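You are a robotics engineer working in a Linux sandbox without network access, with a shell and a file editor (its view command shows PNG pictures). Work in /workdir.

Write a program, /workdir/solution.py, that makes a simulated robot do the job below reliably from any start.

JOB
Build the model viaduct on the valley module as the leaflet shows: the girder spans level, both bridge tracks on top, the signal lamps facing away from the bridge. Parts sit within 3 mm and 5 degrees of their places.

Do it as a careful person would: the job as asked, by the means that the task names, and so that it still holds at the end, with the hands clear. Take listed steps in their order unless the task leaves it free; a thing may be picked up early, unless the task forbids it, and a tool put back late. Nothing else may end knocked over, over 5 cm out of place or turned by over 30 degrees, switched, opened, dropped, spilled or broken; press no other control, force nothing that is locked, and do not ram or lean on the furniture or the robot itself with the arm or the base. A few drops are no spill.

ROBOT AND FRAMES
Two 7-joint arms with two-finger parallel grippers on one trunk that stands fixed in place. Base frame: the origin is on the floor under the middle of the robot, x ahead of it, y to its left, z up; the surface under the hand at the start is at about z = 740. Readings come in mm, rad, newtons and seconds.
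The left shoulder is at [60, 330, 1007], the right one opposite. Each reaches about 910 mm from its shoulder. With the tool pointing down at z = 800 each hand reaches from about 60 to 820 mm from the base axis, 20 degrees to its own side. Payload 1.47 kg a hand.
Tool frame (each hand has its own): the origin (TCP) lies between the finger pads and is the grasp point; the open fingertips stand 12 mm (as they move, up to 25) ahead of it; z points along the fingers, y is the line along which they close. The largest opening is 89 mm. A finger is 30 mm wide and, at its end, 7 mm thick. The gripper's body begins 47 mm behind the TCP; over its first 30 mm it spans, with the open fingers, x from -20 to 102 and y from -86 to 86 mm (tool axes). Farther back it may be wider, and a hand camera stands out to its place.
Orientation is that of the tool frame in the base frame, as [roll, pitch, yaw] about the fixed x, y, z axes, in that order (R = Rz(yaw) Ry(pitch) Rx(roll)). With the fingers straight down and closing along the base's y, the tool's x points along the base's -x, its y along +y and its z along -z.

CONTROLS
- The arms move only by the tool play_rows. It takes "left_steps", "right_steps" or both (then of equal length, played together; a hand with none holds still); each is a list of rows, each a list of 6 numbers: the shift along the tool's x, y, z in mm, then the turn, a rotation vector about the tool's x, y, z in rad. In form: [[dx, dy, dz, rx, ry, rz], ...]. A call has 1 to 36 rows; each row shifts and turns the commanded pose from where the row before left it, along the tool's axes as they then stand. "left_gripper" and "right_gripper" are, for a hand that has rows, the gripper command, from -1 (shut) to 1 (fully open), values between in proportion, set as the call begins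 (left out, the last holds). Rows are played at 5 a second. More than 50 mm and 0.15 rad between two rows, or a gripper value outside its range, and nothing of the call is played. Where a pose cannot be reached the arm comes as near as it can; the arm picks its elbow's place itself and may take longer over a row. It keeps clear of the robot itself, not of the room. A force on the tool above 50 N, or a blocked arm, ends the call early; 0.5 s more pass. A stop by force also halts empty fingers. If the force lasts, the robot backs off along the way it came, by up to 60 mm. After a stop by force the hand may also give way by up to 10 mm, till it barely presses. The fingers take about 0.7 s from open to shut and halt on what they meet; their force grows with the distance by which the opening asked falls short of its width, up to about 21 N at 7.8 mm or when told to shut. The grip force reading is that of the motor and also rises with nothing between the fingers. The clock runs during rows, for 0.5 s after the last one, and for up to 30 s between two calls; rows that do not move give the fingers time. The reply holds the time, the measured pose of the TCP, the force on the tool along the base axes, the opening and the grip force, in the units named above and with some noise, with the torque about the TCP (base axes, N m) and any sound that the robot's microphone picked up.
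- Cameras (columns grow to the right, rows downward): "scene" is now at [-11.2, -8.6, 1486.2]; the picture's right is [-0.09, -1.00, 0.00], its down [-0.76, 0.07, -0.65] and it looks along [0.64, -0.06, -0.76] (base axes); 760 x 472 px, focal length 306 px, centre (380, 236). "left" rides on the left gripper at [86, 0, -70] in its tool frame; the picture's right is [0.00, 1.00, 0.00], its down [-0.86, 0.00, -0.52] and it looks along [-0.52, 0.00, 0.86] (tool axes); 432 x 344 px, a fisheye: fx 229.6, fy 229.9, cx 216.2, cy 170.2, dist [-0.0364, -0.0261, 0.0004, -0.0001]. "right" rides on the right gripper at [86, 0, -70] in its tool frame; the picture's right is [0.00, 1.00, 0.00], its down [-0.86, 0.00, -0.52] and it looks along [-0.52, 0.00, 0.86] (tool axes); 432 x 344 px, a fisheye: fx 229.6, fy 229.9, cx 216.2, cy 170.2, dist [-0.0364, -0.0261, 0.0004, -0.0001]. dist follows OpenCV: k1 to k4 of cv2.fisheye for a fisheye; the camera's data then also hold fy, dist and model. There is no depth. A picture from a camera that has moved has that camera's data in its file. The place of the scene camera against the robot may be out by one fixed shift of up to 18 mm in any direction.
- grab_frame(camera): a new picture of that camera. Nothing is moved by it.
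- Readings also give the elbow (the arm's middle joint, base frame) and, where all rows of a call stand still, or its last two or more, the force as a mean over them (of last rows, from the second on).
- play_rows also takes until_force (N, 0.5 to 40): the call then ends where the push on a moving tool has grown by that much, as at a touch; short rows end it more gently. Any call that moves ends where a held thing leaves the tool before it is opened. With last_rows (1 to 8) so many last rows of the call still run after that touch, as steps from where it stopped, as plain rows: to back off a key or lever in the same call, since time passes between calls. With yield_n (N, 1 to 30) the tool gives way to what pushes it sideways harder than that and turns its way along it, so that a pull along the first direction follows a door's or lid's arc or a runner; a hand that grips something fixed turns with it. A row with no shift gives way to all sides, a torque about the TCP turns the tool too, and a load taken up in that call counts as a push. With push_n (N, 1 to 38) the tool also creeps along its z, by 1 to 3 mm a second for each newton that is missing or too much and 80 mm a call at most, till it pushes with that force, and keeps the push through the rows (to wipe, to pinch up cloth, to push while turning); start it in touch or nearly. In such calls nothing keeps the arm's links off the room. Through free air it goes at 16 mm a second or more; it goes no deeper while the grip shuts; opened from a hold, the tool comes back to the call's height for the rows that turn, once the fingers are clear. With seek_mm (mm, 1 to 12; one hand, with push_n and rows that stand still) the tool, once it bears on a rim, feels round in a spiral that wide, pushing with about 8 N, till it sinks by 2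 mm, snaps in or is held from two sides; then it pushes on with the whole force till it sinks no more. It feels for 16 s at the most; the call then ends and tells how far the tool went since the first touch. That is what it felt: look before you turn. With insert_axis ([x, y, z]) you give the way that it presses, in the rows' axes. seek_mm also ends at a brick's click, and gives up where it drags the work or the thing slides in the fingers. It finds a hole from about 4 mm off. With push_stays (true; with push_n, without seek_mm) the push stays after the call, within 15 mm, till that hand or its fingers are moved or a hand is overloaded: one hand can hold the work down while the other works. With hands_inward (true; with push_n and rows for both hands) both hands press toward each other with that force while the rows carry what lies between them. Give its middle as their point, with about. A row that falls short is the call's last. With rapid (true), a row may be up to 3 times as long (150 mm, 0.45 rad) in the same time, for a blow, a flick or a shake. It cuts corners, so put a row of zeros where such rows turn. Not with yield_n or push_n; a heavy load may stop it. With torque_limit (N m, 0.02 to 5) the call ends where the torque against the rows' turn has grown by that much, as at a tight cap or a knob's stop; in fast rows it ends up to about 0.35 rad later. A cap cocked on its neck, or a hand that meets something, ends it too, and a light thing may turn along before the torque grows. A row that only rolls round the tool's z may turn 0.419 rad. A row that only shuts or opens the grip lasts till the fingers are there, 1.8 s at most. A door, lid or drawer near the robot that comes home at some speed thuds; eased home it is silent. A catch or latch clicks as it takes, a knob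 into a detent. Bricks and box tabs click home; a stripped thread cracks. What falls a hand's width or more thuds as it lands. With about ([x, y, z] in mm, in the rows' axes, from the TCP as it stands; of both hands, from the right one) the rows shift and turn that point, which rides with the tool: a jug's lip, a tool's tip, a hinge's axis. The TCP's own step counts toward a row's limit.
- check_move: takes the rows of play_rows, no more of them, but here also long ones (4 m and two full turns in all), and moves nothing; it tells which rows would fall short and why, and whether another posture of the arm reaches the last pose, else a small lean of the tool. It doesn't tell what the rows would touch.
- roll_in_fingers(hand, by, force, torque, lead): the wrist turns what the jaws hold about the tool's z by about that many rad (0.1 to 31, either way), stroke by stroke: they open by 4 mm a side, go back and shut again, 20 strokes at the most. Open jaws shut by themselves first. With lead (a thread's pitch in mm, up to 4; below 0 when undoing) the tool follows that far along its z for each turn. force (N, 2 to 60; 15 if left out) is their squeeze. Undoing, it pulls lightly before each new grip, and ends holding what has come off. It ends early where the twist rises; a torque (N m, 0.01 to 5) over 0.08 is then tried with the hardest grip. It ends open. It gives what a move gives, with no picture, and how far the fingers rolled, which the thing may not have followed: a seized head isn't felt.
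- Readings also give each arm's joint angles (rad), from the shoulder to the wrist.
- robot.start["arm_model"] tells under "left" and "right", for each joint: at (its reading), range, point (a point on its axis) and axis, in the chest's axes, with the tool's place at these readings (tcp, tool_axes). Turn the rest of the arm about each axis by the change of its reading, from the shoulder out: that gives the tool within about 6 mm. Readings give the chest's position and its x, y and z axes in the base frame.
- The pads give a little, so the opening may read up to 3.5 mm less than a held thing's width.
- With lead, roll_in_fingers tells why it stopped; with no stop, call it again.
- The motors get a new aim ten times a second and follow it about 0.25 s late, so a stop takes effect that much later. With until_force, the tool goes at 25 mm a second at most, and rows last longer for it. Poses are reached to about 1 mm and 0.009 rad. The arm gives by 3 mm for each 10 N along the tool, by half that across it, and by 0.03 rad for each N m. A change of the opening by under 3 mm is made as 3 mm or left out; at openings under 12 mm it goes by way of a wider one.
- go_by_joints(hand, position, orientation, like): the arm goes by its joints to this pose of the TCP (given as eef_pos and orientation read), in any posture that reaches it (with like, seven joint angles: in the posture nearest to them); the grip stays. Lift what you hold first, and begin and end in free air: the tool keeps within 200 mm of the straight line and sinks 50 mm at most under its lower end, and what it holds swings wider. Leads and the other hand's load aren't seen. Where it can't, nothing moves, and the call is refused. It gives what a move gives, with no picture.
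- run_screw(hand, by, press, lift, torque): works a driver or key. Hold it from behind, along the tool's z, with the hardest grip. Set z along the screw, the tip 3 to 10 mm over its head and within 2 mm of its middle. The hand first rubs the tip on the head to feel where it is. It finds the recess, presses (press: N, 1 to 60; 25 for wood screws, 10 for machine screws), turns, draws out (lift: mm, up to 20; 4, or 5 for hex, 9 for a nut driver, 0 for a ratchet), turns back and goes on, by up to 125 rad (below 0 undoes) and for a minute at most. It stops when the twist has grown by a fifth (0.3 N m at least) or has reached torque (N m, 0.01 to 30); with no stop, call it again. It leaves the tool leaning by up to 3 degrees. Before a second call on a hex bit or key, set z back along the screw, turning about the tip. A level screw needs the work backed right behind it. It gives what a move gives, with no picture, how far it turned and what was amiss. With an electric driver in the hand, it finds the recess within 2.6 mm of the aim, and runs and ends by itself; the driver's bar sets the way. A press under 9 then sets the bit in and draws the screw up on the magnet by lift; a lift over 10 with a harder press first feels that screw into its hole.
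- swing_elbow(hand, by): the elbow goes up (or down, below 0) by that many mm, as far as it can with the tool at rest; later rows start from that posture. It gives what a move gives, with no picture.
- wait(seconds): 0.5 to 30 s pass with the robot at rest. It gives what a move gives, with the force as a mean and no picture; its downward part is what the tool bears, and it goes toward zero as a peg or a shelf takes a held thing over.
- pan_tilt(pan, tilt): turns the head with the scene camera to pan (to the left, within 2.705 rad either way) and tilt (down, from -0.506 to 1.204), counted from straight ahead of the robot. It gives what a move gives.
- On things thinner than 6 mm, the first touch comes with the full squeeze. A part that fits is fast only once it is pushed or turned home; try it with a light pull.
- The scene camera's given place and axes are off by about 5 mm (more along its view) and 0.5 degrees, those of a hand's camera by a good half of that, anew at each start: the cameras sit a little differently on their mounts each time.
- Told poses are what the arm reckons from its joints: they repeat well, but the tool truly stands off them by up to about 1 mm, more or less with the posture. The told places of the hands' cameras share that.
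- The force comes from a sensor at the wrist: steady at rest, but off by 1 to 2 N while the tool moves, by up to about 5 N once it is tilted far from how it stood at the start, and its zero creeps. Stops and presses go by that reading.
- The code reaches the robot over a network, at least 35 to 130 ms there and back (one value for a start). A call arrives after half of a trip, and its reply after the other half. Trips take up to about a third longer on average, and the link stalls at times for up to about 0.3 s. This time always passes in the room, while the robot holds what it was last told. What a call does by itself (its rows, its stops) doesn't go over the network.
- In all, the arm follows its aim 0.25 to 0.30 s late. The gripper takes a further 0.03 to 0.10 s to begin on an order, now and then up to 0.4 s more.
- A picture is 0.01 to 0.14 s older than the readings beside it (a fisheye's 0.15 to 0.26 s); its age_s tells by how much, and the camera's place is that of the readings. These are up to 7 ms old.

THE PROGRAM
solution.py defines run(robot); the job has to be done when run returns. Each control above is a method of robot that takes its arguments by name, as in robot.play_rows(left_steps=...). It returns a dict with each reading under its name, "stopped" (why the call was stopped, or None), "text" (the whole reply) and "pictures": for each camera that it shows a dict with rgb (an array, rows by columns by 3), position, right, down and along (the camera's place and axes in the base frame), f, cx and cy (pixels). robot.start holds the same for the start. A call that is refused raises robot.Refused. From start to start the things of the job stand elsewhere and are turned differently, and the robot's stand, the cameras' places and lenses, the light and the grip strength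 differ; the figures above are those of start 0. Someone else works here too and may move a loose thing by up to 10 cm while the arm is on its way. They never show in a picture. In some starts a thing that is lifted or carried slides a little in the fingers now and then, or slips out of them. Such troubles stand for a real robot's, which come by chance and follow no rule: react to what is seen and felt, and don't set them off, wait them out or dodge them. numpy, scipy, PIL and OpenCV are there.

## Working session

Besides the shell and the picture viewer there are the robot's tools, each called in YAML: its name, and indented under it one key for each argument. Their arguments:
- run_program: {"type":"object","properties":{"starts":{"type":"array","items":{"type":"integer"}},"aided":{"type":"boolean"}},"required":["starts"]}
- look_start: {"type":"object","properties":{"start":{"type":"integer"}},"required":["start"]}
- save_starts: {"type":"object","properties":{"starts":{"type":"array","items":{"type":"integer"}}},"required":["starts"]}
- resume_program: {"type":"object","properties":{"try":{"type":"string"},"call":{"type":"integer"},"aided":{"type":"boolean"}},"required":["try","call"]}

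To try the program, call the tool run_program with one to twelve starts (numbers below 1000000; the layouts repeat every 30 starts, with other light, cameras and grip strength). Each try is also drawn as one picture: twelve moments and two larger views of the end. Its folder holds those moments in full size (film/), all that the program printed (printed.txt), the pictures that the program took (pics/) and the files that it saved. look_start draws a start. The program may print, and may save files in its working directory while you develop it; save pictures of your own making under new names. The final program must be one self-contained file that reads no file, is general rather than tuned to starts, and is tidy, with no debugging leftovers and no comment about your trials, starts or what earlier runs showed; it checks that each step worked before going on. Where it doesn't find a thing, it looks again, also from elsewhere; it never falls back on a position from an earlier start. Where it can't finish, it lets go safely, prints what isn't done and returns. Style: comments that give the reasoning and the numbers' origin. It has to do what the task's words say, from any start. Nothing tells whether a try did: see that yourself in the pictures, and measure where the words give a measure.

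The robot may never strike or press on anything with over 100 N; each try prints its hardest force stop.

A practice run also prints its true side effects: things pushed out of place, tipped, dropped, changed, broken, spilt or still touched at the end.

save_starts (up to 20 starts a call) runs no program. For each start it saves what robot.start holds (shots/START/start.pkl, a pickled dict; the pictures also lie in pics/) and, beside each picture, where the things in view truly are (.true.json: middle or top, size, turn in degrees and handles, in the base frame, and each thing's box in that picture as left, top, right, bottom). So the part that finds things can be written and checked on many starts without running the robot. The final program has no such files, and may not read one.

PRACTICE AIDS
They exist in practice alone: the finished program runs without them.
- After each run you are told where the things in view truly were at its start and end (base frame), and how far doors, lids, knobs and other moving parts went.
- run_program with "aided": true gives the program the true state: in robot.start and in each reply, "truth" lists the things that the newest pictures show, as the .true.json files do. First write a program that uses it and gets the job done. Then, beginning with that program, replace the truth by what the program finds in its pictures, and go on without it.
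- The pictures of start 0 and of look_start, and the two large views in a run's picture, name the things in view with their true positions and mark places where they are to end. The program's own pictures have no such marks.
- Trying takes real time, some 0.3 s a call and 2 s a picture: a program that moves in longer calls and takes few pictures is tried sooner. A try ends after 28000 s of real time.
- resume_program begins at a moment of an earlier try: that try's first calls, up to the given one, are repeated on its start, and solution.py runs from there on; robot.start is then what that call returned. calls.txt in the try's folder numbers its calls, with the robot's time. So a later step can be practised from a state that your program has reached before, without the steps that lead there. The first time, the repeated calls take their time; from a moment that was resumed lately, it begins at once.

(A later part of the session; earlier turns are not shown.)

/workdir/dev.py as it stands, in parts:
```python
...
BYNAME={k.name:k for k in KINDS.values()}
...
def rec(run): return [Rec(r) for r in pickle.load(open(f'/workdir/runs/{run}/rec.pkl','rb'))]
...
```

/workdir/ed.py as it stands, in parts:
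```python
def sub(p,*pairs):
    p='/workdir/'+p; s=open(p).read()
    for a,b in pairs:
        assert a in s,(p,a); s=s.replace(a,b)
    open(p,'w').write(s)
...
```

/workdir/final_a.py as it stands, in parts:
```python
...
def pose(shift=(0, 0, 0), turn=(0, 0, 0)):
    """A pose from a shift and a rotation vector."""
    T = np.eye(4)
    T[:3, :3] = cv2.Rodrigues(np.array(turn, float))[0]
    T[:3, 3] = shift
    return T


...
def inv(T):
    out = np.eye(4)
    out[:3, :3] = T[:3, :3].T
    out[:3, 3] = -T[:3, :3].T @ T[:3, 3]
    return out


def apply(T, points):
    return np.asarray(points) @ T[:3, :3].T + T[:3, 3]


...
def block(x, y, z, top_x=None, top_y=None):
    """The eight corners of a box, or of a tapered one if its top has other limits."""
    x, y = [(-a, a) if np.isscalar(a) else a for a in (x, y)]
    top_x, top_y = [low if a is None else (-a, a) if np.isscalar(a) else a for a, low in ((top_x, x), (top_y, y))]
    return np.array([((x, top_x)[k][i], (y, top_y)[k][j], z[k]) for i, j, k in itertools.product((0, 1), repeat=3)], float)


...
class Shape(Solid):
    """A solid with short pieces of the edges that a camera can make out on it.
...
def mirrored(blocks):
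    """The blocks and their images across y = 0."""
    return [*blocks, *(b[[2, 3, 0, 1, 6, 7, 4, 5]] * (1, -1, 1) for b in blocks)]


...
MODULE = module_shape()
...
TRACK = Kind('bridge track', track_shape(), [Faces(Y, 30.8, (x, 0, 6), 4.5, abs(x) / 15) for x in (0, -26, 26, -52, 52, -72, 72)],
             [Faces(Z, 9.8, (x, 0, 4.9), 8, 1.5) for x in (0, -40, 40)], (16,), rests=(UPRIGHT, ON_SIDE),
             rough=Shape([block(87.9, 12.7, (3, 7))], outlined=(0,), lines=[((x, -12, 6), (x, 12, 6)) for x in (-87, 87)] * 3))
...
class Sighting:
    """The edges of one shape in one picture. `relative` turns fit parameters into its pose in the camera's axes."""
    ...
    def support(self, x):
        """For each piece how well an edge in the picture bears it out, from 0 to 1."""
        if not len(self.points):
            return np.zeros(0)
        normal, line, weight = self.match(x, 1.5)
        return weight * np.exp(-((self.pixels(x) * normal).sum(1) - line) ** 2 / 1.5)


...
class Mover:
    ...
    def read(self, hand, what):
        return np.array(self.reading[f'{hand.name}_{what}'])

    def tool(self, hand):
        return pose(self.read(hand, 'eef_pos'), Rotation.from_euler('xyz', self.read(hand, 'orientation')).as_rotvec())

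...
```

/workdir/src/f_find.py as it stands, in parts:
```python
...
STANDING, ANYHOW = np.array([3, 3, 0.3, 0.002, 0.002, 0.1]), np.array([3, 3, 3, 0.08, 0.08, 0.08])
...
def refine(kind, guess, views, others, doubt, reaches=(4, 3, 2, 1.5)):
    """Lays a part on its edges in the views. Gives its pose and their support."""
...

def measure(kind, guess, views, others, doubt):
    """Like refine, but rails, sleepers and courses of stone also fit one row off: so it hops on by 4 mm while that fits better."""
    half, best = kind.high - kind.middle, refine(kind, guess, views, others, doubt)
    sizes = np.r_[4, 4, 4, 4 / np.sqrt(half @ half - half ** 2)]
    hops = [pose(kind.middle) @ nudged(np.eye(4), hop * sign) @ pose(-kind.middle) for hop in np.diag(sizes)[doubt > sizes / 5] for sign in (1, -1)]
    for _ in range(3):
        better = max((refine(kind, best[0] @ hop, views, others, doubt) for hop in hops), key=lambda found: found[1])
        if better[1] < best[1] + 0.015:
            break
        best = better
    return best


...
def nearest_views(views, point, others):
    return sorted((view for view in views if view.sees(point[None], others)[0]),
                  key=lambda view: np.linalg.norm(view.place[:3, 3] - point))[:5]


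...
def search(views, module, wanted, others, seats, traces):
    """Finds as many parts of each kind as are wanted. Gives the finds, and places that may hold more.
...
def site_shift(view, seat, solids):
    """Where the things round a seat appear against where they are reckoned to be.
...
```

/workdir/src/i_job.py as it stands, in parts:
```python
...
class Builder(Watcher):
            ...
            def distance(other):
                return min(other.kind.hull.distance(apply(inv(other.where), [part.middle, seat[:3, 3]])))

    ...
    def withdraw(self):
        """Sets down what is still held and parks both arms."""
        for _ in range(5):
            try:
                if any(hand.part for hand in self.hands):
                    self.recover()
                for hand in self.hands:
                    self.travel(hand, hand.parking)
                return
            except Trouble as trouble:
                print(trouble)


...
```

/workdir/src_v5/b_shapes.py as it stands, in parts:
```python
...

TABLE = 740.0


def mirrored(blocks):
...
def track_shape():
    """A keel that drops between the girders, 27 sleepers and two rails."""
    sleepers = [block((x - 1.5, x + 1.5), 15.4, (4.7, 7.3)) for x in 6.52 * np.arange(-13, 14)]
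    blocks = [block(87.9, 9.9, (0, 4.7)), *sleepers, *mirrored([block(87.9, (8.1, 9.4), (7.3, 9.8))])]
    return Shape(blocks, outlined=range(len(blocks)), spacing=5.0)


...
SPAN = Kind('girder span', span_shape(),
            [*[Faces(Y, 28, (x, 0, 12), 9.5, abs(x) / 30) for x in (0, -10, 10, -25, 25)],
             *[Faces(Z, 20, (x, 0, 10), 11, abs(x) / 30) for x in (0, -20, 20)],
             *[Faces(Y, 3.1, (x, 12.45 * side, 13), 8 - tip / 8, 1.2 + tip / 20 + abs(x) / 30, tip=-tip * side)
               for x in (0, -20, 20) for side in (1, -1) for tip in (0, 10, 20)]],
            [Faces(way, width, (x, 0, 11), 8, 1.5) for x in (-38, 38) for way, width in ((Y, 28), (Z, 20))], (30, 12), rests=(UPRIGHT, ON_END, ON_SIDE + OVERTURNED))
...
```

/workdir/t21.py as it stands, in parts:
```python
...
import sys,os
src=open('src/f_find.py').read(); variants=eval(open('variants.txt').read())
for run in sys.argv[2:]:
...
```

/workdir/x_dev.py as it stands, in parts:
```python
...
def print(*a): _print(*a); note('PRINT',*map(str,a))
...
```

```bash
cd /workdir && python3 - <<'EOF'
import re,glob,collections,numpy as np
C=collections.defaultdict(list); N=collections.defaultdict(list); B=collections.defaultdict(list)
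for f in sorted(glob.glob('runs/04[2456]_*/notes.txt')):
    t=open(f).read()
    for m in re.finditer(r'confirm ([a-z ]+) \[([^\]]*)\] ([0-9.]+)',t): C[m[1]].append((float(m[3]),f[5:17]))
    for m in re.finditer(r'near ([a-z ]+) ([0-9.]+)',t): N[m[1]].append((float(m[2]),f[5:17]))
    for m in re.finditer(r'built ([a-z ]+) \[([^\]]*)\] ([0-9.]+)',t): B[m[1]].append((float(m[3]),f[5:17]))
for name,D in (('confirm',C),('near',N),('built',B)):
    for k,v in D.items():
        s=np.array([a for a,_ in v]); print(name,k,len(s),np.round(np.percentile(s,[2,10,50,90]),2),[f'{a}@{b[-3:]}' for a,b in sorted(v)[:14]])
EOF
cat src/a_geom.py | sed -n 1,200p
```

```text
confirm abutment 244 [0.67 0.71 0.77 0.83] ['0.61@90/', '0.63@58/', '0.65@80/', '0.67@90/', '0.67@90/', '0.67@104', '0.69@66/', '0.69@80/', '0.69@109', '0.7@67/', '0.7@80/', '0.7@83/', '0.7@83/', '0.7@103']
confirm short pier 86 [0.69 0.75 0.8  0.86] ['0.68@58/', '0.68@85/', '0.7@63/', '0.71@96/', '0.71@99/', '0.72@83/', '0.72@85/', '0.74@67/', '0.75@58/', '0.75@66/', '0.75@104', '0.75@109', '0.76@86/', '0.76@87/']
confirm tall pier 46 [0.64 0.72 0.81 0.86] ['0.61@104', '0.64@69/', '0.7@69/', '0.71@91/', '0.71@106', '0.73@69/', '0.75@69/', '0.75@101', '0.76@100', '0.77@88/', '0.78@81/', '0.78@87/', '0.78@99/', '0.79@58/']
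confirm medium pier 98 [0.65 0.73 0.81 0.85] ['0.59@65/', '0.64@69/', '0.65@69/', '0.66@69/', '0.66@96/', '0.68@108', '0.7@96/', '0.71@82/', '0.71@84/', '0.72@91/', '0.73@58/', '0.73@89/', '0.73@95/', '0.74@89/']
confirm girder span 361 [0.23 0.76 0.82 0.86] ['0.08@58/', '0.12@90/', '0.14@93/', '0.16@64/', '0.16@82/', '0.18@61/', '0.2@88/', '0.22@98/', '0.26@92/', '0.27@67/', '0.3@105', '0.47@87/', '0.48@66/', '0.5@66/']
confirm bridge track 184 [0.68 0.76 0.83 0.89] ['0.58@87/', '0.64@87/', '0.68@87/', '0.68@100', '0.68@100', '0.69@87/', '0.7@109', '0.71@104', '0.72@94/', '0.73@66/', '0.73@66/', '0.74@100', '0.75@67/', '0.75@100']
confirm signal 172 [0.66 0.7  0.77 0.82] ['0.6@83/', '0.63@94/', '0.64@83/', '0.66@96/', '0.67@83/', '0.67@94/', '0.68@65/', '0.68@80/', '0.68@83/', '0.69@83/', '0.69@84/', '0.69@87/', '0.69@94/', '0.69@104']
near medium pier 112 [0.66 0.72 0.79 0.84] ['0.26@69/', '0.57@65/', '0.66@96/', '0.67@84/', '0.68@86/', '0.7@80/', '0.7@89/', '0.71@69/', '0.71@69/', '0.71@89/', '0.71@108', '0.72@83/', '0.72@89/', '0.72@91/']
near girder span 533 [0.62 0.69 0.81 0.89] ['0.47@66/', '0.47@87/', '0.5@66/', '0.51@87/', '0.55@89/', '0.56@84/', '0.59@95/', '0.59@100', '0.6@63/', '0.6@65/', '0.61@64/', '0.63@81/', '0.63@100', '0.64@58/']
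near abutment 122 [0.67 0.71 0.75 0.8 ] ['0.65@80/', '0.65@90/', '0.66@104', '0.68@66/', '0.69@108', '0.7@67/', '0.7@80/', '0.7@83/', '0.7@83/', '0.7@103', '0.7@108', '0.71@69/', '0.71@69/', '0.71@80/']
near signal 363 [0.63 0.68 0.78 0.83] ['0.35@83/', '0.48@66/', '0.6@80/', '0.61@66/', '0.61@83/', '0.61@92/', '0.63@66/', '0.63@91/', '0.63@100', '0.64@65/', '0.64@67/', '0.64@84/', '0.64@94/', '0.64@96/']
near short pier 77 [0.69 0.74 0.78 0.86] ['0.68@58/', '0.68@83/', '0.7@66/', '0.7@84/', '0.7@96/', '0.72@85/', '0.72@99/', '0.73@105', '0.74@67/', '0.74@83/', '0.74@87/', '0.74@89/', '0.74@98/', '0.75@63/']
near bridge track 395 [0.61 0.67 0.77 0.83] ['0.49@66/', '0.51@87/', '0.51@94/', '0.54@101', '0.57@104', '0.58@83/', '0.58@87/', '0.61@80/', '0.61@80/', '0.61@90/', '0.61@101', '0.62@104', '0.62@109', '0.63@69/']
near tall pier 83 [0.67 0.75 0.81 0.87] ['0.61@104', '0.67@69/', '0.67@108', '0.7@80/', '0.7@106', '0.71@83/', '0.71@91/', '0.75@69/', '0.75@93/', '0.75@100', '0.75@101', '0.75@109', '0.76@88/', '0.76@93/']
built abutment 99 [0.67 0.69 0.76 0.79] ['0.66@83/', '0.66@87/', '0.67@89/', '0.68@83/', '0.68@87/', '0.69@66/', '0.69@66/', '0.69@83/', '0.69@83/', '0.69@87/', '0.69@89/', '0.69@100', '0.7@67/', '0.7@83/']
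built short pier 43 [0.66 0.68 0.73 0.77] ['0.64@65/', '0.66@84/', '0.67@66/', '0.68@67/', '0.68@87/', '0.68@87/', '0.68@89/', '0.69@83/', '0.7@83/', '0.7@87/', '0.71@64/', '0.71@83/', '0.71@83/', '0.71@87/']
built tall pier 44 [0.61 0.66 0.72 0.8 ] ['0.6@87/', '0.61@87/', '0.63@63/', '0.63@87/', '0.66@87/', '0.66@89/', '0.67@83/', '0.68@65/', '0.69@61/', '0.69@66/', '0.69@87/', '0.7@80/', '0.7@81/', '0.7@83/']
built medium pier 43 [0.61 0.66 0.75 0.79] ['0.58@87/', '0.61@87/', '0.61@87/', '0.65@87/', '0.66@87/', '0.67@66/', '0.69@90/', '0.71@90/', '0.72@58/', '0.72@82/', '0.72@84/', '0.72@93/', '0.73@67/', '0.73@89/']
built girder span 144 [0.58 0.6  0.68 0.78] ['0.53@80/', '0.57@87/', '0.57@87/', '0.58@67/', '0.58@87/', '0.58@87/', '0.58@87/', '0.59@83/', '0.59@83/', '0.59@86/', '0.59@86/', '0.59@87/', '0.59@89/', '0.6@58/']
built bridge track 98 [0.59 0.68 0.76 0.79] ['0.56@100', '0.58@87/', '0.59@87/', '0.6@100', '0.6@101', '0.62@104', '0.64@84/', '0.65@87/', '0.66@90/', '0.67@104', '0.68@66/', '0.68@109', '0.7@66/', '0.7@87/']
built signal 85 [0.62 0.7  0.74 0.78] ['0.57@66/', '0.61@109', '0.62@87/', '0.64@104', '0.66@80/', '0.69@66/', '0.69@94/', '0.7@87/', '0.7@90/', '0.71@82/', '0.71@83/', '0.71@87/', '0.71@91/', '0.71@92/']
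"""Builds the model viaduct on the valley module, in the order of the leaflet's steps.

The cameras give no depth, so every pose comes from laying a known shape on the edges in the hand
cameras' pictures. A survey from both hands finds the module and the loose parts. For each step a
planner picks the hand and the grip; a part that lies badly is first moved, righted or handed over by
way of the table. The held part and its seat are measured in one picture, the part is lowered till
it bears, and it is looked at again once it is let go. After any trouble, such as a part that slips
or has been moved, the table is surveyed anew and the work goes on from the first open step.

Lengths are in mm and forces in newtons; angles are in rad unless they are called degrees.
"""

import collections
import functools
import itertools

import cv2
import numpy as np
from scipy.spatial.transform import Rotation


# ---------------------------------------------------------------- rigid poses (4 x 4, mm)

def pose(shift=(0, 0, 0), turn=(0, 0, 0)):
    """A pose from a shift and a rotation vector."""
    T = np.eye(4)
    T[:3, :3] = cv2.Rodrigues(np.array(turn, float))[0]
    T[:3, 3] = shift
    return T


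def pose_along(origin, axes):
    """A pose from its origin and its three axes, which may be rounded."""
    return pose(origin, Rotation.from_matrix(np.transpose(axes)).as_rotvec())


def turn_x(degrees):
    return pose(turn=(np.radians(degrees), 0, 0))


def turn_y(degrees):
    return pose(turn=(0, np.radians(degrees), 0))


def turn_z(degrees):
    return pose(turn=(0, 0, np.radians(degrees)))


def inv(T):
    out = np.eye(4)
    out[:3, :3] = T[:3, :3].T
    out[:3, 3] = -T[:3, :3].T @ T[:3, 3]
    return out


def apply(T, points):
    return np.asarray(points) @ T[:3, :3].T + T[:3, 3]


def shifted(T, shift):
    """T moved along the base's axes."""
    return pose(shift) @ T


def nudged(T, twist):
    """T moved by a shift and a rotation vector along its own axes."""
    return T @ pose(twist[:3], twist[3:6])


def turn_of(T):
    return Rotation.from_matrix(T[:3, :3]).as_rotvec()


def gap(A, B):
    """How far two poses are apart, in mm and degrees."""
    D = inv(A) @ B
    return np.linalg.norm(D[:3, 3]), np.degrees(np.linalg.norm(turn_of(D)))


def unit(v):
    return v / np.linalg.norm(v, axis=-1, keepdims=True)


# ---------------------------------------------------------------- shapes made of convex blocks

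FACES = ((0, 1, 3, 2), (4, 5, 7, 6), (0, 1, 5, 4), (2, 3, 7, 6), (0, 2, 6, 4), (1, 3, 7, 5))


def block(x, y, z, top_x=None, top_y=None):
    """The eight corners of a box, or of a tapered one if its top has other limits."""
    x, y = [(-a, a) if np.isscalar(a) else a for a in (x, y)]
    top_x, top_y = [low if a is None else (-a, a) if np.isscalar(a) else a for a, low in ((top_x, x), (top_y, y))]
    return np.array([((x, top_x)[k][i], (y, top_y)[k][j], z[k]) for i, j, k in itertools.product((0, 1), repeat=3)], float)


def ring(x, y, z):
    """The four sides of a level rectangle."""
    c = block(x, y, (z, z))[[0, 2, 6, 4]]
    return list(zip(c, np.roll(c, 1, axis=0)))


def spread(length, spacing):
    """Evenly spread fractions of a length, clear of its ends."""
    n = max(1, round(length / spacing))
    return (np.arange(n) + 0.5) / n


class Solid:
    """A union of convex blocks, for telling what it hides and how near things come to it."""

    def __init__(self, blocks):
        self.blocks = np.array(blocks, float)
        faces = self.blocks[:, FACES]
        normals = unit(np.cross(faces[:, :, 2] - faces[:, :, 0], faces[:, :, 3] - faces[:, :, 1]))
        outward = faces.mean(2) - self.blocks.mean(1)[:, None]
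        self.normals = normals * np.sign((normals * outward).sum(-1))[..., None]
        self.offsets = (self.normals * faces.mean(2)).sum(-1)

    def heights(self, points):
        """How far points lie outside each face of each block: faces by blocks by points."""
        flat = self.normals.transpose(1, 0, 2).reshape(-1, 3) @ np.transpose(points) - self.offsets.T.reshape(-1, 1)
        return flat.reshape(6, len(self.blocks), -1)

    def distance(self, points):
        """Distance from the surface, below 0 inside; off a corner it errs on the near side."""
        return self.heights(points).max(0).min(0)

    def hides(self, eye, points, grow):
        """Whether the lines from the eye to the points pass through the solid grown by so many mm."""
        start, end = self.heights([eye]) - grow, self.heights(points) - grow
        with np.errstate(divide='ignore', invalid='ignore'):
            cross = start / (start - end)
        enter = np.where(start > 0, np.where(end < 0, cross, 2), 0).max(0)
        leave = np.where((start <= 0) & (end > 0), cross, 1).min(0)
        return (enter < leave).any(0)

    def skin(self, spacing):
        """Points on the open surface, with their normals, the areas they stand for and their blocks."""
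        rows = []
        for b, corners in enumerate(self.blocks):
            for face, normal in zip(corners[FACES, :], self.normals[b]):
                a, c = np.linalg.norm(face[1] - face[0]), np.linalg.norm(face[3] - face[0])
                s, t = [g.reshape(-1, 1) for g in np.meshgrid(spread(a, spacing), spread(c, spacing))]
                points = (face[0] * (1 - s) + face[1] * s) * (1 - t) + (face[3] * (1 - s) + face[2] * s) * t
                rows.append(np.c_[points, np.tile([*normal, a * c / len(s), b], (len(s), 1))])
        rows = np.concatenate(rows)
        rows = rows[self.distance(rows[:, :3] + 0.3 * rows[:, 3:6]) > 0.1]
        return rows[:, :3], rows[:, 3:6], rows[:, 6], rows[:, 7].astype(int)

    def cloud(self, spacing):
        """Points on the faces, edges and corners, for testing clearance."""
        points = [self.skin(spacing)[0], self.blocks.reshape(-1, 3)]
        for corners in self.blocks:
            for i, j, _, _ in EDGES:
                points.append(corners[i] + np.outer(spread(np.linalg.norm(corners[j] - corners[i]), spacing),
                                                    corners[j] - corners[i]))
        points = np.concatenate(points)
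        return points[self.distance(points) > -0.2]


# Each edge of a block: its two corners and the two faces that meet there.
EDGES = [(*sorted(set(FACES[a]) & set(FACES[b])), a, b)
         for a, b in itertools.combinations(range(6), 2) if set(FACES[a]) & set(FACES[b])]


class Shape(Solid):
    """A solid with short pieces of the edges that a camera can make out on it.

    Of the blocks listed in `sharp` every open edge counts, of those in `outlined` only what is an
    outline from the eye (dark or thin things show no inner edges); `lines` are further edges.
    """

    def __init__(self, blocks, sharp=(), outlined=(), lines=(), spacing=4.0):
        super().__init__(blocks)
        rows = []

        def add(a, b, first, second, outline):
            length = np.linalg.norm(b - a)
            for s in spread(length, spacing):
                rows.append([*(a + s * (b - a)), *((b - a) / length * min(length, spacing)), *first, *second, outline])

        for b in (*sharp, *outlined):
            for i, j, first, second in EDGES:
                add(self.blocks[b, i], self.blocks[b, j], self.normals[b, first], self.normals[b, second], b in outlined)
        if rows:
            # An edge against which another block lies, on either of its faces, is not open.
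            r = np.array(rows)
            across = 0.3 * (r[:, 6:9] - r[:, 9:12])
            rows = list(r[(self.distance(r[:, :3] + across) > 0) & (self.distance(r[:, :3] - across) > 0)])
        for a, b in lines:
            add(np.array(a, float), np.array(b, float), (0, 0, 0), (0, 0, 0), False)
        rows = np.array(rows)
        self.points, self.pieces = rows[:, :3], rows[:, 3:6]
        self.sides, self.outline_only = rows[:, 6:12].reshape(-1, 2, 3), rows[:, 12] > 0

    def facing(self, eye):
        """Which pieces of edge the shape itself lets an eye see."""
        toward = (self.sides * (eye - self.points)[:, None]).sum(-1)
        seen = (toward.max(1) >= 0) & (~self.outline_only | (toward.min(1) < 0))
        return seen & ~self.hides(eye, self.points, -0.25)
```

```bash
cd /workdir && grep -n -B3 -A8 -E "confirm girder span \[[^]]*\] 0\.(47|48|50|5[0-9])" runs/04[2456]_*/notes.txt | cut -c1-260; python3 - <<'EOF'
import re,glob
v=[]
for f in sorted(glob.glob('/workdir/runs/0[34]*/notes.txt')):
    t=open(f).read()
    for m in re.finditer(r'confirm ([a-z ]+) \[([^\]]*)\] ([0-9.]+)',t):
        if .3<float(m[3])<.6: v.append((m[3],m[1],m[2],f[14:26]))
for a in sorted(v): print(a)
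EOF
```

```text
runs/042_start66/notes.txt-61-  down -1.50 [-0.0 -0.2 0.1] False [-1.0 0.1 2.3] [-50.0 -20.0 20.0] | #66 | #67
runs/042_start66/notes.txt-62-  left [0.6 0.2 -0.4] [-0.3 -0.4 0.5] 0.85
runs/042_start66/notes.txt-63-MOVE girder span right 0.90 28 20.02 True 468.90 | #68 | near signal 0.61 | near bridge track 0.49 | near girder span 0.47
runs/042_start66/notes.txt:64:  confirm girder span [1.4 0.1] 0.48 | #69
runs/042_start66/notes.txt:65:  confirm girder span [0.9 2.5] 0.50
runs/042_start66/notes.txt-66-  shut 28.10 27.90 [-0.5 0.3 0.6] | #70 | hold [-0.1 0.9 0.4] [-0.1 -0.5 -0.1] 0.71  | #71 | hold [-0.3 0.9 0.2] [-0.0 0.3 0.2] 0.69  | off [-1.0 2.1 35.9] [0.4 6.6 2.2]
runs/042_start66/notes.txt-67-  down 30 [0.5 -0.1 30.4] False [-0.7 0.5 0.5] [-110.0 -110.0 -30.0] | #72 | hold [-0.2 0.8 0.3] [-0.1 0.3 0.2] 0.70  | off [0.1 -0.4 30.2] [-0.7 6.7 3.3]
runs/042_start66/notes.txt-68-  down 12 [0.2 0.5 12.9] False [-0.4 0.4 0.6] [-100.0 -50.0 -10.0] | #73 | hold [-0.1 0.9 0.2] [-0.1 0.3 0.2] 0.69  | off [0.4 -0.3 13.0] [-1.1 7.2 2.8]
runs/042_start66/notes.txt-69-  down -1.50 [0.8 0.1 7.1] True [-0.2 0.4 1.5] [-150.0 -40.0 -10.0] | #74 | hold [0.1 0.7 0.4] [-0.1 -0.6 0.1] 0.71  | off [0.8 -0.5 12.1] [-1.6 -8.2 0.3]
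runs/042_start66/notes.txt-70-  down -1.50 [0.2 1.4 7.1] True [-0.3 0.3 1.3] [-120.0 -50.0 -10.0] | #75 | hold [-0.5 0.7 -0.2] [-0.1 0.5 0.3] 0.73  | off [1.1 0.1 11.9] [-5.0 11.0 3.1]
runs/042_start66/notes.txt-71-  down -1.50 [-0.2 -0.6 1.0] False [-1.8 -0.6 4.8] [-70.0 70.0 -10.0] | #76 | #77
runs/042_start66/notes.txt-72-  left [-0.2 -0.4 -0.0] [-0.3 -0.8 -0.4] 0.74
runs/042_start66/notes.txt-73-MOVE girder span right 0.73 28 10.03 True 530.00 | #78 | near girder span 0.78 | near bridge track 0.72
--
runs/044_start87/notes.txt-95-  left [1.4 3.9 -1.3] [1.9 -0.5 -0.2] 0.63
runs/044_start87/notes.txt-96-PRINT the girder span does not sit right
runs/044_start87/notes.txt-97-MOVE girder span left 0.36 28 2.00 True 696.20 | #104 | near girder span 0.47
runs/044_start87/notes.txt:98:  confirm girder span [0.8 0.1] 0.47
runs/044_start87/notes.txt-99-  shut 28.10 28.10 [0.5 0.2 0.5] | #105 | hold [0.5 0.3 -0.2] [0.2 0.0 0.2] 0.50  | #106 | hold [0.4 0.1 0.1] [-0.1 -0.4 0.2] 0.44  | off [0.6 0.5 34.6] [-0.3 -4.7 1.1]
runs/044_start87/notes.txt-100-  down 30 [-0.3 0.5 30.0] False [-0.2 0.4 -0.2] [-50.0 -40.0 0.0] | #107 | hold [-0.7 0.2 0.2] [-0.3 -0.6 0.4] 0.43  | off [-0.6 0.2 30.3] [-4.4 -6.8 3.8]
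runs/044_start87/notes.txt-101-  down 12 [0.0 0.2 11.1] False [-0.3 0.4 -0.2] [-50.0 -50.0 0.0] | #108 | hold [0.0 -0.0 0.3] [-0.1 -0.4 0.1] 0.44  | off [0.6 -0.1 11.3] [0.6 -3.5 -0.5]
runs/044_start87/notes.txt-102-  down -1.50 [-0.1 0.7 -2.3] False [-0.4 0.8 -0.6] [-90.0 -30.0 0.0] | #109 | #110
runs/044_start87/notes.txt-103-  left [-0.5 -0.3 0.1] [-0.0 -0.2 -0.0] 0.81
runs/044_start87/notes.txt-104-MOVE girder span right 1.69 3.10 10.03 True 740.60 | #111 | near girder span 0.85 | near bridge track 0.77
runs/044_start87/notes.txt-105-  confirm girder span [0.5 0.1] 0.85 | #112
runs/044_start87/notes.txt-106-  confirm girder span [0.8 0.1] 0.82
('0.38', 'signal', '1.2 1.0', '038_start36/')
('0.43', 'girder span', '0.2 0.0', '041_start48/')
('0.43', 'girder span', '1.5 0.6', '041_start49/')
('0.47', 'girder span', '0.8 0.1', '044_start87/')
('0.48', 'girder span', '0.3 0.2', '041_start48/')
('0.48', 'girder span', '1.4 0.1', '042_start66/')
('0.50', 'girder span', '0.9 2.5', '042_start66/')
('0.53', 'girder span', '0.8 0.0', '041_start48/')
('0.53', 'girder span', '1.1 0.1', '041_start48/')
('0.53', 'signal', '1.7 0.3', '038_start36/')
('0.55', 'girder span', '0.4 0.0', '039_start45/')
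('0.55', 'signal', '0.2 0.3', '038_start36/')
('0.55', 'signal', '0.5 1.5', '038_start36/')
('0.57', 'girder span', '0.7 1.4', '041_start49/')
('0.58', 'bridge track', '1.5 0.2', '044_start87/')
('0.58', 'signal', '1.2 0.8', '038_start36/')
('0.59', 'medium pier', '0.8 0.6', '042_start65/')
('0.59', 'signal', '0.7 0.7', '038_start36/')
```

```bash
cd /workdir && cat > t49.py <<'EOF'
exec(open('/workdir/dev.py').read())
import sys,re
def long_shape(n):
    half=6.52*n+3.14
    sleepers = [block((x - 1.5, x + 1.5), 15.4, (4.7, 7.3)) for x in 6.52 * np.arange(-n, n+1)]
    blocks = [block(half, 9.9, (0, 4.7)), *sleepers, *mirrored([block(half, (8.1, 9.4), (7.3, 9.8))])]
    return Shape(blocks, outlined=range(len(blocks)), spacing=5.0)
LONG=long_shape(30)
def profile(where,views,others,thr=0.5):
    out=[]
    for half in (0,3.26):
        w=where@pose((half,0,0)); xs=[];g=[]
        for v in views:
            s=Sighting(v,LONG,w,lambda x,v=v:inv(v.place)@w,others)
            xs.append(s.points[:,0]); g.append(s.support(None))
        xs=np.concatenate(xs); g=np.concatenate(g)
        for k in range(-16,17):
            m=np.abs(xs-6.52*k)<87.9
            out.append((half+6.52*k,(g[m]-thr).sum(),m.sum(),g[m].mean() if m.any() else 0))
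    return np.array(sorted(out))
def solids_of(r,skip=None):
    return [(MODULE,r['module'])]+[(BYNAME[n].shape,w) for n,w,b in r['parts'] if w is not skip]
if __name__=='__main__':
    R=rec('046_start100')
    np.set_printoptions(linewidth=220)
    def go(idx,w,oth,doubt):
        V=[R[i]['view'] for i in idx]
        w,s=refine(TRACK,w,V,oth,doubt)
        t=time.time(); p=profile(w,V,oth); t=time.time()-t
        i0=np.abs(p[:,0]).argmin(); b=p[:,1].argmax()
        print(idx,round(s,2),'best',p[b],'gain',round(p[b,1]-p[i0,1],1),round(t,2)); print('   ',np.rint(p[i0-16:i0+17,1]-p[i0,1]).astype(int))
    for idx in ([61,62],[125],[126],[132],[133],[143],[144],[150],[151]):
        r=R[idx[0]]; T=[w for n,w,b in r['parts'] if n=='bridge track' and (idx[0]>149)==(w[2,3]<800 and w[1,3]<-100)]
        w=max(T,key=lambda w:w[1,3]); go(idx,w,solids_of(r,w),STANDING/2)
    for idx in ([130,131],[141,142],[148,149]):
        r=R[idx[0]]; w=r['parts'][-1][1]; go(idx,w,solids_of(r,w),ANYHOW)
    for i in (127,128,129,134,135,145,146,147,152,153):
        r=R[i]
        if r['held']: go([i],r['view'].tool@r['hold'],solids_of(r),STANDING/2)
EOF
OMP_NUM_THREADS=1 python3 t49.py; sed -n 114,141p runs/046_start100/notes.txt | cut -c1-250
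```

```text
[61, 62] 0.47 best [-29.3  40.8 835.    0.5] gain 59.9 0.06
    [ 29  31  36  40  45  51  58  60  57  55  44  44  32  33  15  16   0   3 -13  -8 -27 -21 -34 -27 -41 -29 -40 -32 -43 -32 -41 -32 -40]
[125] 0.68 best [-29.3 158.5 458.    0.8] gain 69.1 0.03
    [ 31  50  34  52  38  60  48  69  44  53  38  44  29  33  11  14   0   4 -10  -8 -28 -24 -38 -33 -43 -41 -53 -54 -60 -62 -63 -65 -64]
[126] 0.68 best [-29.3 161.5 436.    0.9] gain 73.1 0.03
    [ 23  54  29  60  34  66  37  73  38  71  32  59  23  47   7  30   0  20  -8  12 -19   0 -24  -7 -30 -11 -42 -20 -49 -31 -53 -37 -55]
[132] 0.74 best [-26.1 152.6 456.    0.8] gain 32.8 0.03
    [  9 -18  12 -14  18  -8  26   0  33  -2  26  -8  20 -13   6 -24   0 -31  -7 -38 -19 -49 -27 -55 -34 -60 -48 -71 -59 -77 -65 -81 -71]
[133] 0.75 best [-26.1 151.4 456.    0.8] gain 31.7 0.03
    [  9 -25  14 -19  20 -13  28  -6  32  -7  26 -12  21 -16   8 -29   0 -37  -6 -42 -19 -55 -27 -58 -33 -60 -44 -68 -52 -73 -59 -77 -63]
[143] 0.75 best [-32.6 148.9 436.    0.8] gain 31.0 0.03
    [ 15 -17  20 -12  26  -6  31  -7  31 -13  25 -16  19 -22   7 -33   0 -39  -6 -44 -19 -53 -26 -55 -34 -58 -46 -69 -54 -74 -58 -79 -66]
[144] 0.75 best [-32.6 143.  422.    0.8] gain 26.8 0.03
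    [ 11  -9  17  -4  21   0  27   2  27   3  24  -2  16  -9   5 -21   0 -25  -6 -30 -18 -38 -25 -42 -31 -46 -43 -56 -51 -64 -58 -70 -63]
[150] 0.83 best [  0.  158.8 458.    0.8] gain 0.0 0.03
    [ -84  -88  -82  -85  -77  -77  -62  -61  -46  -46  -36  -35  -25  -25   -8  -15    0  -18  -11  -28  -31  -48  -42  -59  -53  -68  -69  -83  -82  -95  -90 -106 -102]
[151] 0.89 best [  0.  183.9 454.    0.9] gain 0.0 0.03
    [ -79 -101  -74  -96  -68  -90  -60  -82  -51  -72  -42  -62  -29  -50  -10  -37    0  -42  -10  -54  -28  -71  -38  -79  -49  -87  -66  -98  -76 -107  -86 -114  -96]
[130, 131] 0.52 best [-32.6  49.9 798.    0.6] gain 32.6 0.05
    [ 15   8  20   9  25  11  33  14  28   8  23   4  18  -3   6 -10   0 -16  -7 -21 -17 -29 -22 -33 -23 -38 -28 -43 -36 -49 -40 -54 -51]
[141, 142] 0.55 best [-26.1  73.7 784.    0.6] gain 25.0 0.05
    [ -6  -2   0   7   8  14  14  22  25  18  20  12  13   4   7  -1   0 -10 -11 -19 -21 -24 -24 -29 -30 -35 -36 -43 -42 -47 -47 -52 -51]
[148, 149] 0.72 best [-32.6 240.2 786.    0.8] gain 56.4 0.05
    [ 31 -45  40 -35  49 -24  56 -21  45 -30  37 -38  28 -44   5 -56   0 -54  -4 -54 -13 -60 -14 -55 -14 -49 -16 -48 -13 -43 -14 -42 -20]
[127] 0.66 best [-29.3 137.4 391.    0.9] gain 64.7 0.02
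    [ 22  45  28  51  35  57  37  65  36  62  32  56  24  45   8  29   0  18  -8  13 -20   1 -25  -5 -30  -8 -41 -16 -49 -24 -54 -27 -58]
[128] 0.68 best [-29.3 132.9 391.    0.8] gain 49.8 0.02
    [  2  34   8  39  15  45  20  50  21  47  17  43  12  34   5  22   0  13  -6   5 -17  -7 -24 -16 -31 -25 -42 -36 -49 -42 -55 -46 -59]
[129] 0.66 best [-29.3 131.3 392.    0.8] gain 59.2 0.02
    [  8  44  14  49  19  55  27  59  26  58  22  53  16  43   6  30   0  21  -6  14 -15   2 -20  -5 -24 -11 -34 -23 -42 -31 -49 -35 -53]
[134] 0.73 best [-26.1 132.2 408.    0.8] gain 27.6 0.02
    [  1 -29   7 -22  13 -17  21 -10  28  -9  25 -10  20 -17   7 -32   0 -39  -7 -43 -17 -52 -25 -55 -32 -57 -44 -66 -54 -73 -61 -76 -66]
[135] 0.76 best [-26.1 139.  408.    0.8] gain 25.8 0.02
    [  3 -40   9 -34  15 -29  22 -23  26 -24  25 -28  19 -35   7 -46   0 -53  -7 -57 -20 -67 -29 -71 -37 -75 -50 -84 -60 -87 -67 -91 -73]
[145] 0.71 best [-26.1 104.1 394.    0.8] gain 14.6 0.02
    [ -1 -26   5 -21  10 -16  13 -16  15 -16  13 -18   9 -20   3 -27   0 -28  -3 -29 -12 -34 -17 -35 -23 -38 -34 -46 -43 -55 -48 -57 -53]
[146] 0.77 best [-26.1 130.3 394.    0.8] gain 11.9 0.03
    [ -8 -44  -2 -38   4 -31   8 -29  12 -29  10 -26   8 -29   1 -33   0 -32  -4 -32 -12 -40 -18 -42 -27 -42 -36 -50 -43 -56 -52 -62 -58]
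[147] 0.78 best [-13.  126.  412.    0.8] gain 4.4 0.02
    [-14 -53  -8 -48  -4 -44  -2 -40   2 -36   4 -35   4 -36   1 -37   0 -37  -3 -36  -9 -43 -16 -45 -21 -49 -33 -58 -43 -63 -48 -67 -58]
[152] 0.88 best [  0.  163.4 411.    0.9] gain 0.0 0.02
    [ -73  -97  -66  -90  -60  -84  -52  -76  -42  -67  -36  -62  -28  -50   -9  -35    0  -37  -11  -47  -29  -64  -39  -70  -50  -75  -64  -86  -77  -96  -86 -101  -92]
[153] 0.89 best [  0.  166.  411.    0.9] gain 0.0 0.02
    [ -66 -101  -59  -94  -53  -88  -45  -80  -36  -71  -29  -66  -22  -56   -8  -39    0  -36   -7  -40  -17  -49  -26  -53  -35  -55  -45  -62  -54  -66  -62  -70  -68]
MOVE bridge track right 1.19 30.80 0.00 True 821.50 | #125 | near bridge track 0.68
  confirm bridge track [0.4 0.1] 0.68 | #126
  confirm bridge track [0.1 0.1] 0.68
  shut 30.70 27.30 [0.0 -0.7 -0.1] | #127 | hold [0.3 -0.0 -0.1] [-0.1 0.1 -0.1] 0.66  | #128 | hold [0.1 0.1 -0.2] [-0.1 0.1 -0.0] 0.69  | off [-0.2 0.1 35.5] [-0.2 1.3 -3.1]
  down 16 [0.2 0.1 15.9] False [0.4 -0.4 -0.2] [70.0 50.0 -20.0] | #129 | hold [0.2 0.0 -0.1] [-0.1 0.1 -0.0] 0.66  | off [-0.4 0.0 16.3] [-0.7 1.4 -3.1]
  down -1.50 [0.2 2.1 3.0] False [-0.4 -0.9 5.0] [450.0 120.0 20.0] | #130 | #131
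  left [-5.1 0.1 4.3] [0.2 3.7 0.1] 0.72
PRINT the bridge track does not sit right
MOVE bridge track right 1.42 30.80 3.72 True 868.90 | #132 | near bridge track 0.74
  confirm bridge track [0.2 0.0] 0.74 | #133
  confirm bridge track [0.2 0.0] 0.75
  shut 30.70 27.70 [0.0 -0.5 -0.4] | #134 | hold [0.1 -0.1 -0.7] [-0.1 0.0 -0.1] 0.75  | #135 | hold [0.1 0.0 -0.8] [-0.2 0.0 -0.1] 0.77  | off [0.3 -0.4 35.1] [-4.3 0.1 -2.3]
  down 16 [0.5 0.2 16.2] False [0.2 -0.4 -0.5] [70.0 30.0 -20.0] | #136 | hold [0.3 -0.0 -0.9] [-0.1 0.1 -0.1] 0.76  | off [-0.1 0.3 15.9] [-4.0 1.0 -2.3]
  down -1.50 [1.0 1.8 3.3] False [1.2 0.3 4.4] [270.0 50.0 -120.0] | #137 | hold [-0.3 0.1 -0.1] [0.1 3.1 -0.1] 0.76 SLID | off [-2.3 0.5 12.7] [6.0 54.9 1.6] | #138 | hold [0.2 -0.0 0.3] [0.1 0.1 0.1] 0.77  | off [0.9 -0.3 15.4] [0.5 3.1 0.7]
  down -1.50 [-0.1 0.4 3.2] False [-0.4 -0.2 6.6] [80.0 100.0 -40.0] | #139 | hold [-0.0 0.2 1.0] [0.0 3.8 0.0] 0.75 SLID | off [0.3 -0.1 11.8] [-2.1 64.5 -6.6] | #140 | hold [-0.2 -0.3 0.0] [-0.1 0.1 -0.1] 0.76  | off [-0.3 0.1 16.1] [0.1 3.4 0.6]
  down -1.50 [0.5 2.6 3.0] False [-0.4 -0.9 6.2] [100.0 110.0 -10.0] | #141 | #142
  left [3.5 0.2 3.7] [0.2 4.3 -0.1] 0.72
PRINT the bridge track does not sit right
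MOVE bridge track right 1.41 30.80 0.35 True 935.20 | #143 | near bridge track 0.75
  confirm bridge track [0.4 0.1] 0.75 | #144
  confirm bridge track [0.3 0.1] 0.75
  shut 31.20 27.60 [0.2 -0.7 -0.3] | #145 | hold [-0.1 -0.1 -0.8] [0.1 -0.2 0.2] 0.72  | #146 | hold [1.5 0.4 -1.0] [-0.1 -0.4 0.1] 0.80  | off [-0.2 0.6 34.1] [-0.7 -3.8 5.5]
  down 16 [-0.1 0.1 16.1] False [0.3 -1.0 -0.6] [180.0 60.0 -30.0] | #147 | hold [1.3 0.4 -0.8] [-0.0 -0.5 0.1] 0.82  | off [0.8 0.1 16.8] [-0.0 -5.0 4.9]
  down -1.50 [0.0 1.0 0.6] False [0.3 -0.5 1.3] [-120.0 50.0 -20.0] | #148 | #149
  left [1.1 -0.5 0.3] [-0.8 0.2 0.1] 0.73
MOVE bridge track right 1.14 30.80 0.08 True 977.40 | #150 | near bridge track 0.82
  confirm bridge track [0.5 0.1] 0.83 | #151
  confirm bridge track [0.2 0.0] 0.89
```

```bash
cd /workdir && cp -r src src_v6 && python3 - <<'EOF'
from ed import *
sub('src/f_find.py',
('''def measure(kind, guess, views, others, doubt):
    """Like refine, but rails, sleepers and courses of stone also fit one row off: so it hops on by 4 mm while that fits better."""
''','''def by_its_ends(kind, where, views, others):
    """A fitted pose, shifted along a span's or a track's length if its ends show plainly elsewhere.

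    Their long edges and sleepers fit nearly as well several sleepers off. So three of them in a row
    are laid on the views, and of these the free stretch is taken whose edges show best.
    """
    if kind not in (SPAN, TRACK):
        return where
    length, places, gains = 2 * kind.high[0], [], []
    for view, on in itertools.product(views, (-length, 0, length)):
        sighting = Sighting(view, kind.shape, where @ pose((on, 0, 0)), lambda _: inv(view.place) @ where @ pose((on, 0, 0)), others)
        places += list(sighting.points[:, 0] + on)
        gains += list(sighting.support(None) - 0.5)
    shifts = SLEEPER * np.arange(-(length // SLEEPER), length // SLEEPER + 1)
    scores = (np.abs(np.subtract.outer(shifts, places)) < length / 2) @ np.array(gains) + MARGIN * (shifts == 0)
    # Its neighbours in the row look the same, so its floor or keel must not lie in any other thing.
    for shift in shifts[np.argsort(-scores)]:
        core = apply(where, np.linspace((shift - length / 2 + 3, 5, 2), (shift + length / 2 - 3, 5, 2), 40))
        if not shift or all(solid.distance(apply(inv(place), core)).min() > 0 for solid, place in others):
            return where @ pose((shift, 0, 0))


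def measure(kind, guess, views, others, doubt):
    """Like refine, but rails, sleepers and courses of stone also fit one row off: so it hops on by 4 mm while that fits better."""
'''),
('''    for _ in range(3):
        better = max((refine(kind, best[0] @ hop, views, others, doubt) for hop in hops), key=lambda found: found[1])
''','''    for _ in range(5):
        guesses = [best[0] @ hop for hop in hops] + [by_its_ends(kind, best[0], views, others)]
        better = max((refine(kind, guess, views, others, doubt) for guess in guesses), key=lambda found: found[1])
'''))
sub('src/b_shapes.py',
('''TABLE = 740.0
''','''TABLE = 740.0
SLEEPER = 6.52      # from one of a track's sleepers to the next
'''),
('for x in 6.52 * np.arange(-13, 14)]','for x in SLEEPER * np.arange(-13, 14)]'))
EOF
cat x_dev.py; cat t45.py | head -50
```

```text
import pickle,traceback,time
_T0=time.time(); _LOG=open('notes.txt','w'); _REC=[]
def _f(a):
    if isinstance(a,str) or isinstance(a,(bool,int,np.bool_)): return str(a)
    a=np.asarray(a,float)
    return f'{float(a):.2f}' if a.ndim==0 else '['+' '.join(f'{v:.1f}' for v in a)+']'
def note(*a):
    _LOG.write(('\n' if a[0] in('MOVE','survey','module','PRINT') else '\n  ' if a[0] in ('alt','down','shut','left','confirm','built','found','place') else ' | ')+' '.join(map(_f,a))); _LOG.flush()
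_print=print
def print(*a): _print(*a); note('PRINT',*map(str,a))
class Spy:
    def __init__(s,r): s.r=r; s.start=r.start; s.Refused=r.Refused; s.pic=None; s.n=0
    def __getattr__(s,n):
        def f(**k):
            if time.time()-_T0>2700: raise RuntimeError('dev time limit')
            try: o=getattr(s.r,n)(**k); s.n+=1
            except s.Refused: note("refused"); raise
            if n=='grab_frame': s.pic=o
            elif o['stopped'] and 'as much as was asked' not in o['stopped']: note('PRINT','call',s.n,n,o['stopped'][:100],o['left_eef_pos'],o['right_eef_pos'])
            if 'heard' in o['text'] or 'sound' in o['text']: note('PRINT','call',s.n,str([l for l in o['text'].split('\n') if 'heard' in l or 'sound' in l]))
            return o
        return f
_look=Builder.look
def _spy_look(self,hand):
    v=_look(self,hand); o=self.robot.pic
    _REC.append(dict(pic=o['pictures'][hand.name],truth=o.get('truth'),hand=hand.name,tool=v.tool,corr=hand.correction.copy(),opening=self.opening(hand),module=self.module,call=self.robot.n,
        parts=[(p.kind.name,p.where,p.step is not None) for p in self.parts],held=hand.part and hand.part.kind.name,hold=hand.hold))
    note('#'+str(len(_REC)-1)); return v
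Builder.look=_spy_look
_run=run
def run(robot):
    try: _run(Spy(robot))
    except Exception: _print(traceback.format_exc()[-100:]); note('PRINT',traceback.format_exc())
    pickle.dump(_REC,open('rec.pkl','wb')); _LOG.write('\n'); _LOG.close()
# after-seating views: how variants of site_shift change the measurement of the seated part
exec(open('/workdir/dev.py').read())
import sys,re
def shift(view,seat,solids,doubt,reaches,radius):
    frame,S=pose(seat[:3,3]),[]
    for shape,where in solids:
        near=np.linalg.norm(apply(where,shape.points)-seat[:3,3],axis=1)<radius
        S.append(Sighting(view,shape,where,lambda x,where=where: inv(view.place)@nudged(frame,x)@inv(frame)@where,[o for o in solids if o[1] is not where],near))
    x,s=fit(S,doubt,reaches); return nudged(frame,x)@inv(frame),s
VAR={'old':((.7,.7,.5,1e-4,1e-4,.002),(3,2,1.5),110),
     'reach':((.7,.7,.5,1e-4,1e-4,.002),(5,4,3,2,1.5),110),
     'wide':((1,1,1,1e-4,1e-4,.003),(4,3,2,1.5),110),
     'tilt':((1,1,1,.003,.003,.003),(4,3,2,1.5),110),
     'tilt5':((1,1,1,.003,.003,.003),(5,4,3,2,1.5),110),
     'far':((1,1,1,.003,.003,.003),(5,4,3,2,1.5),170)}
out=[]
for run in sys.argv[2:]:
    R=rec(run); t=open(f'/workdir/runs/{run}/notes.txt').read()
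    for b in re.split(r'\n(?=MOVE|PRINT|survey)',t):
        if not(b.startswith('MOVE') and b.split(' | ')[0].split()[-2]=='True'): continue
        m=re.search(r'\| #(\d+) \| #(\d+)\n  left',b)
        if not m: continue
        i=int(m[1]); r=R[i]; n,w,_=r['parts'][-1]; k=BYNAME[n]
        built=[(MODULE,r['module'])]+[(BYNAME[n].shape,w) for n,w,b in r['parts'][:-1] if b]
        others=[(MODULE,r['module'])]+[(BYNAME[n].shape,w) for n,w,b in r['parts'][:-1]]
        views=[R[i]['view'],R[i+1]['view']]; base=[v.place for v in views]; row={}
        for name,a in VAR.items():
            ss=[]
            for v,p in zip(views,base):
                v.place=p; T,s=shift(v,pose(apply(w,k.middle)),built,*a); v.place=inv(T)@p; ss.append(s)
            p,s=refine(k,w,views,others,ANYHOW); D=inv(w@pose(k.middle))@p@pose(k.middle)
            row[name]=(*D[:3,3],s,min(ss))
        out.append((run,i,n,row))
pickle.dump(out,open(sys.argv[1],'wb'))
```

```bash
cd /workdir && nproc && cat > t50.py <<'EOF'
exec(open('/workdir/dev.py').read())
import sys,re
MARGIN=0
def profile(kind,where,views,others):
    length, places, gains = 2 * kind.high[0], [], []
    for view, on in itertools.product(views, (-length, 0, length)):
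        sighting = Sighting(view, kind.shape, where @ pose((on, 0, 0)), lambda _: inv(view.place) @ where @ pose((on, 0, 0)), others)
        places += list(sighting.points[:, 0] + on)
        gains += list(sighting.support(None) - 0.5)
    shifts = SLEEPER * np.arange(-(length // SLEEPER), length // SLEEPER + 1)
    scores = (np.abs(np.subtract.outer(shifts, places)) < length / 2) @ np.array(gains)
    scores-=scores[shifts==0]
    for i in np.argsort(-scores):
        shift=shifts[i]
        core = apply(where, np.linspace((shift - length / 2 + 3, 5, 2), (shift + length / 2 - 3, 5, 2), 40))
        if not shift or all(solid.distance(apply(inv(place), core)).min() > 0 for solid, place in others):
            return shift,scores[i]
out=[]
def test(tag,run,i,k,w,views,others,doubt):
    row={}
    for off in (0,1,-1,3,-6):
        p,s=refine(k,w@pose((off*SLEEPER,0,0)),views,others,doubt)
        row[off]=(*profile(k,p,views,others),s,(inv(w)@p)[0,3])
    out.append((tag,run,i,k.name,row))
for run in sys.argv[2:]:
    R=rec(run); t=open(f'/workdir/runs/{run}/notes.txt').read()
    for m in re.finditer(r'#(\d+)[^#\n]*\n  confirm (girder span|bridge track) \[[^\]]*\] ([0-9.]+)',t):
        if float(m[3])<.38: continue
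        i=int(m[1]); r=R[i]; k=BYNAME[m[2]]; v=r['view']
        def d(w): return k.hull.distance(apply(inv(w),[np.r_[(v.tool[:3,3]+v.tool[:3,2]*0)[:2],w[2,3]]]))[0]
        w=min((w for n,w,b in r['parts'] if n==k.name),key=d)
        test('confirm',run,i,k,w,[v],[(MODULE,r['module'])]+[(BYNAME[n].shape,u) for n,u,b in r['parts'] if u is not w],STANDING/2)
    for b in re.split(r'\n(?=MOVE|PRINT|survey)',t):
        if not b.startswith('MOVE'): continue
        m=re.search(r'\| #(\d+) \| #(\d+)\n  left',b)
        if not m: continue
        i=int(m[1]); r=R[i]; n,w,_=r['parts'][-1]; k=BYNAME[n]
        if k not in (SPAN,TRACK): continue
        built=[(MODULE,r['module'])]+[(BYNAME[n].shape,w) for n,w,b in r['parts'][:-1] if b]
        others=[(MODULE,r['module'])]+[(BYNAME[n].shape,w) for n,w,b in r['parts'][:-1]]
        views=[R[i]['view'],R[i+1]['view']]
        for v in views: v.place=inv(site_shift(v,pose(apply(w,k.middle)),built))@v.place
        test('seat' if w[2,3]>800 else 'table',run,i,k,w,views,others,ANYHOW)
    idx=[int(a) for a in re.findall(r'#(\d+)',t[:t.rindex('\nsurvey')])][-20:]
    V=[R[i]['view'] for i in idx]; r=R[idx[-1]]
    for n,w,b in r['parts']:
        if n=='bridge track' and b:
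            others=[(MODULE,r['module'])]+[(BYNAME[n].shape,u) for n,u,b in r['parts'] if u is not w]
            test('survey',run,idx[-1],TRACK,w,nearest_views(V,apply(w,TRACK.middle),others[:1]),others,ANYHOW/2)
pickle.dump(out,open(sys.argv[1],'wb'))
EOF
ls runs | grep -E '^04[456]_' | tr '\n' ' '; time (for b in 044 045 046 042; do OMP_NUM_THREADS=1 python3 t50.py /tmp/t50_$b.pkl $(ls runs | grep "^${b}_") & done; wait)
```

```text
2
044_start80 044_start81 044_start82 044_start83 044_start84 044_start85 044_start86 044_start87 044_start88 044_start89 045_start90 045_start91 045_start92 045_start93 045_start94 045_start95 045_start96 045_start97 045_start98 045_start99 046_start100 046_start101 046_start102 046_start103 046_start104 046_start105 046_start106 046_start107 046_start108 046_start109 
real	1m58.550s
user	3m49.371s
sys	0m2.428s
```

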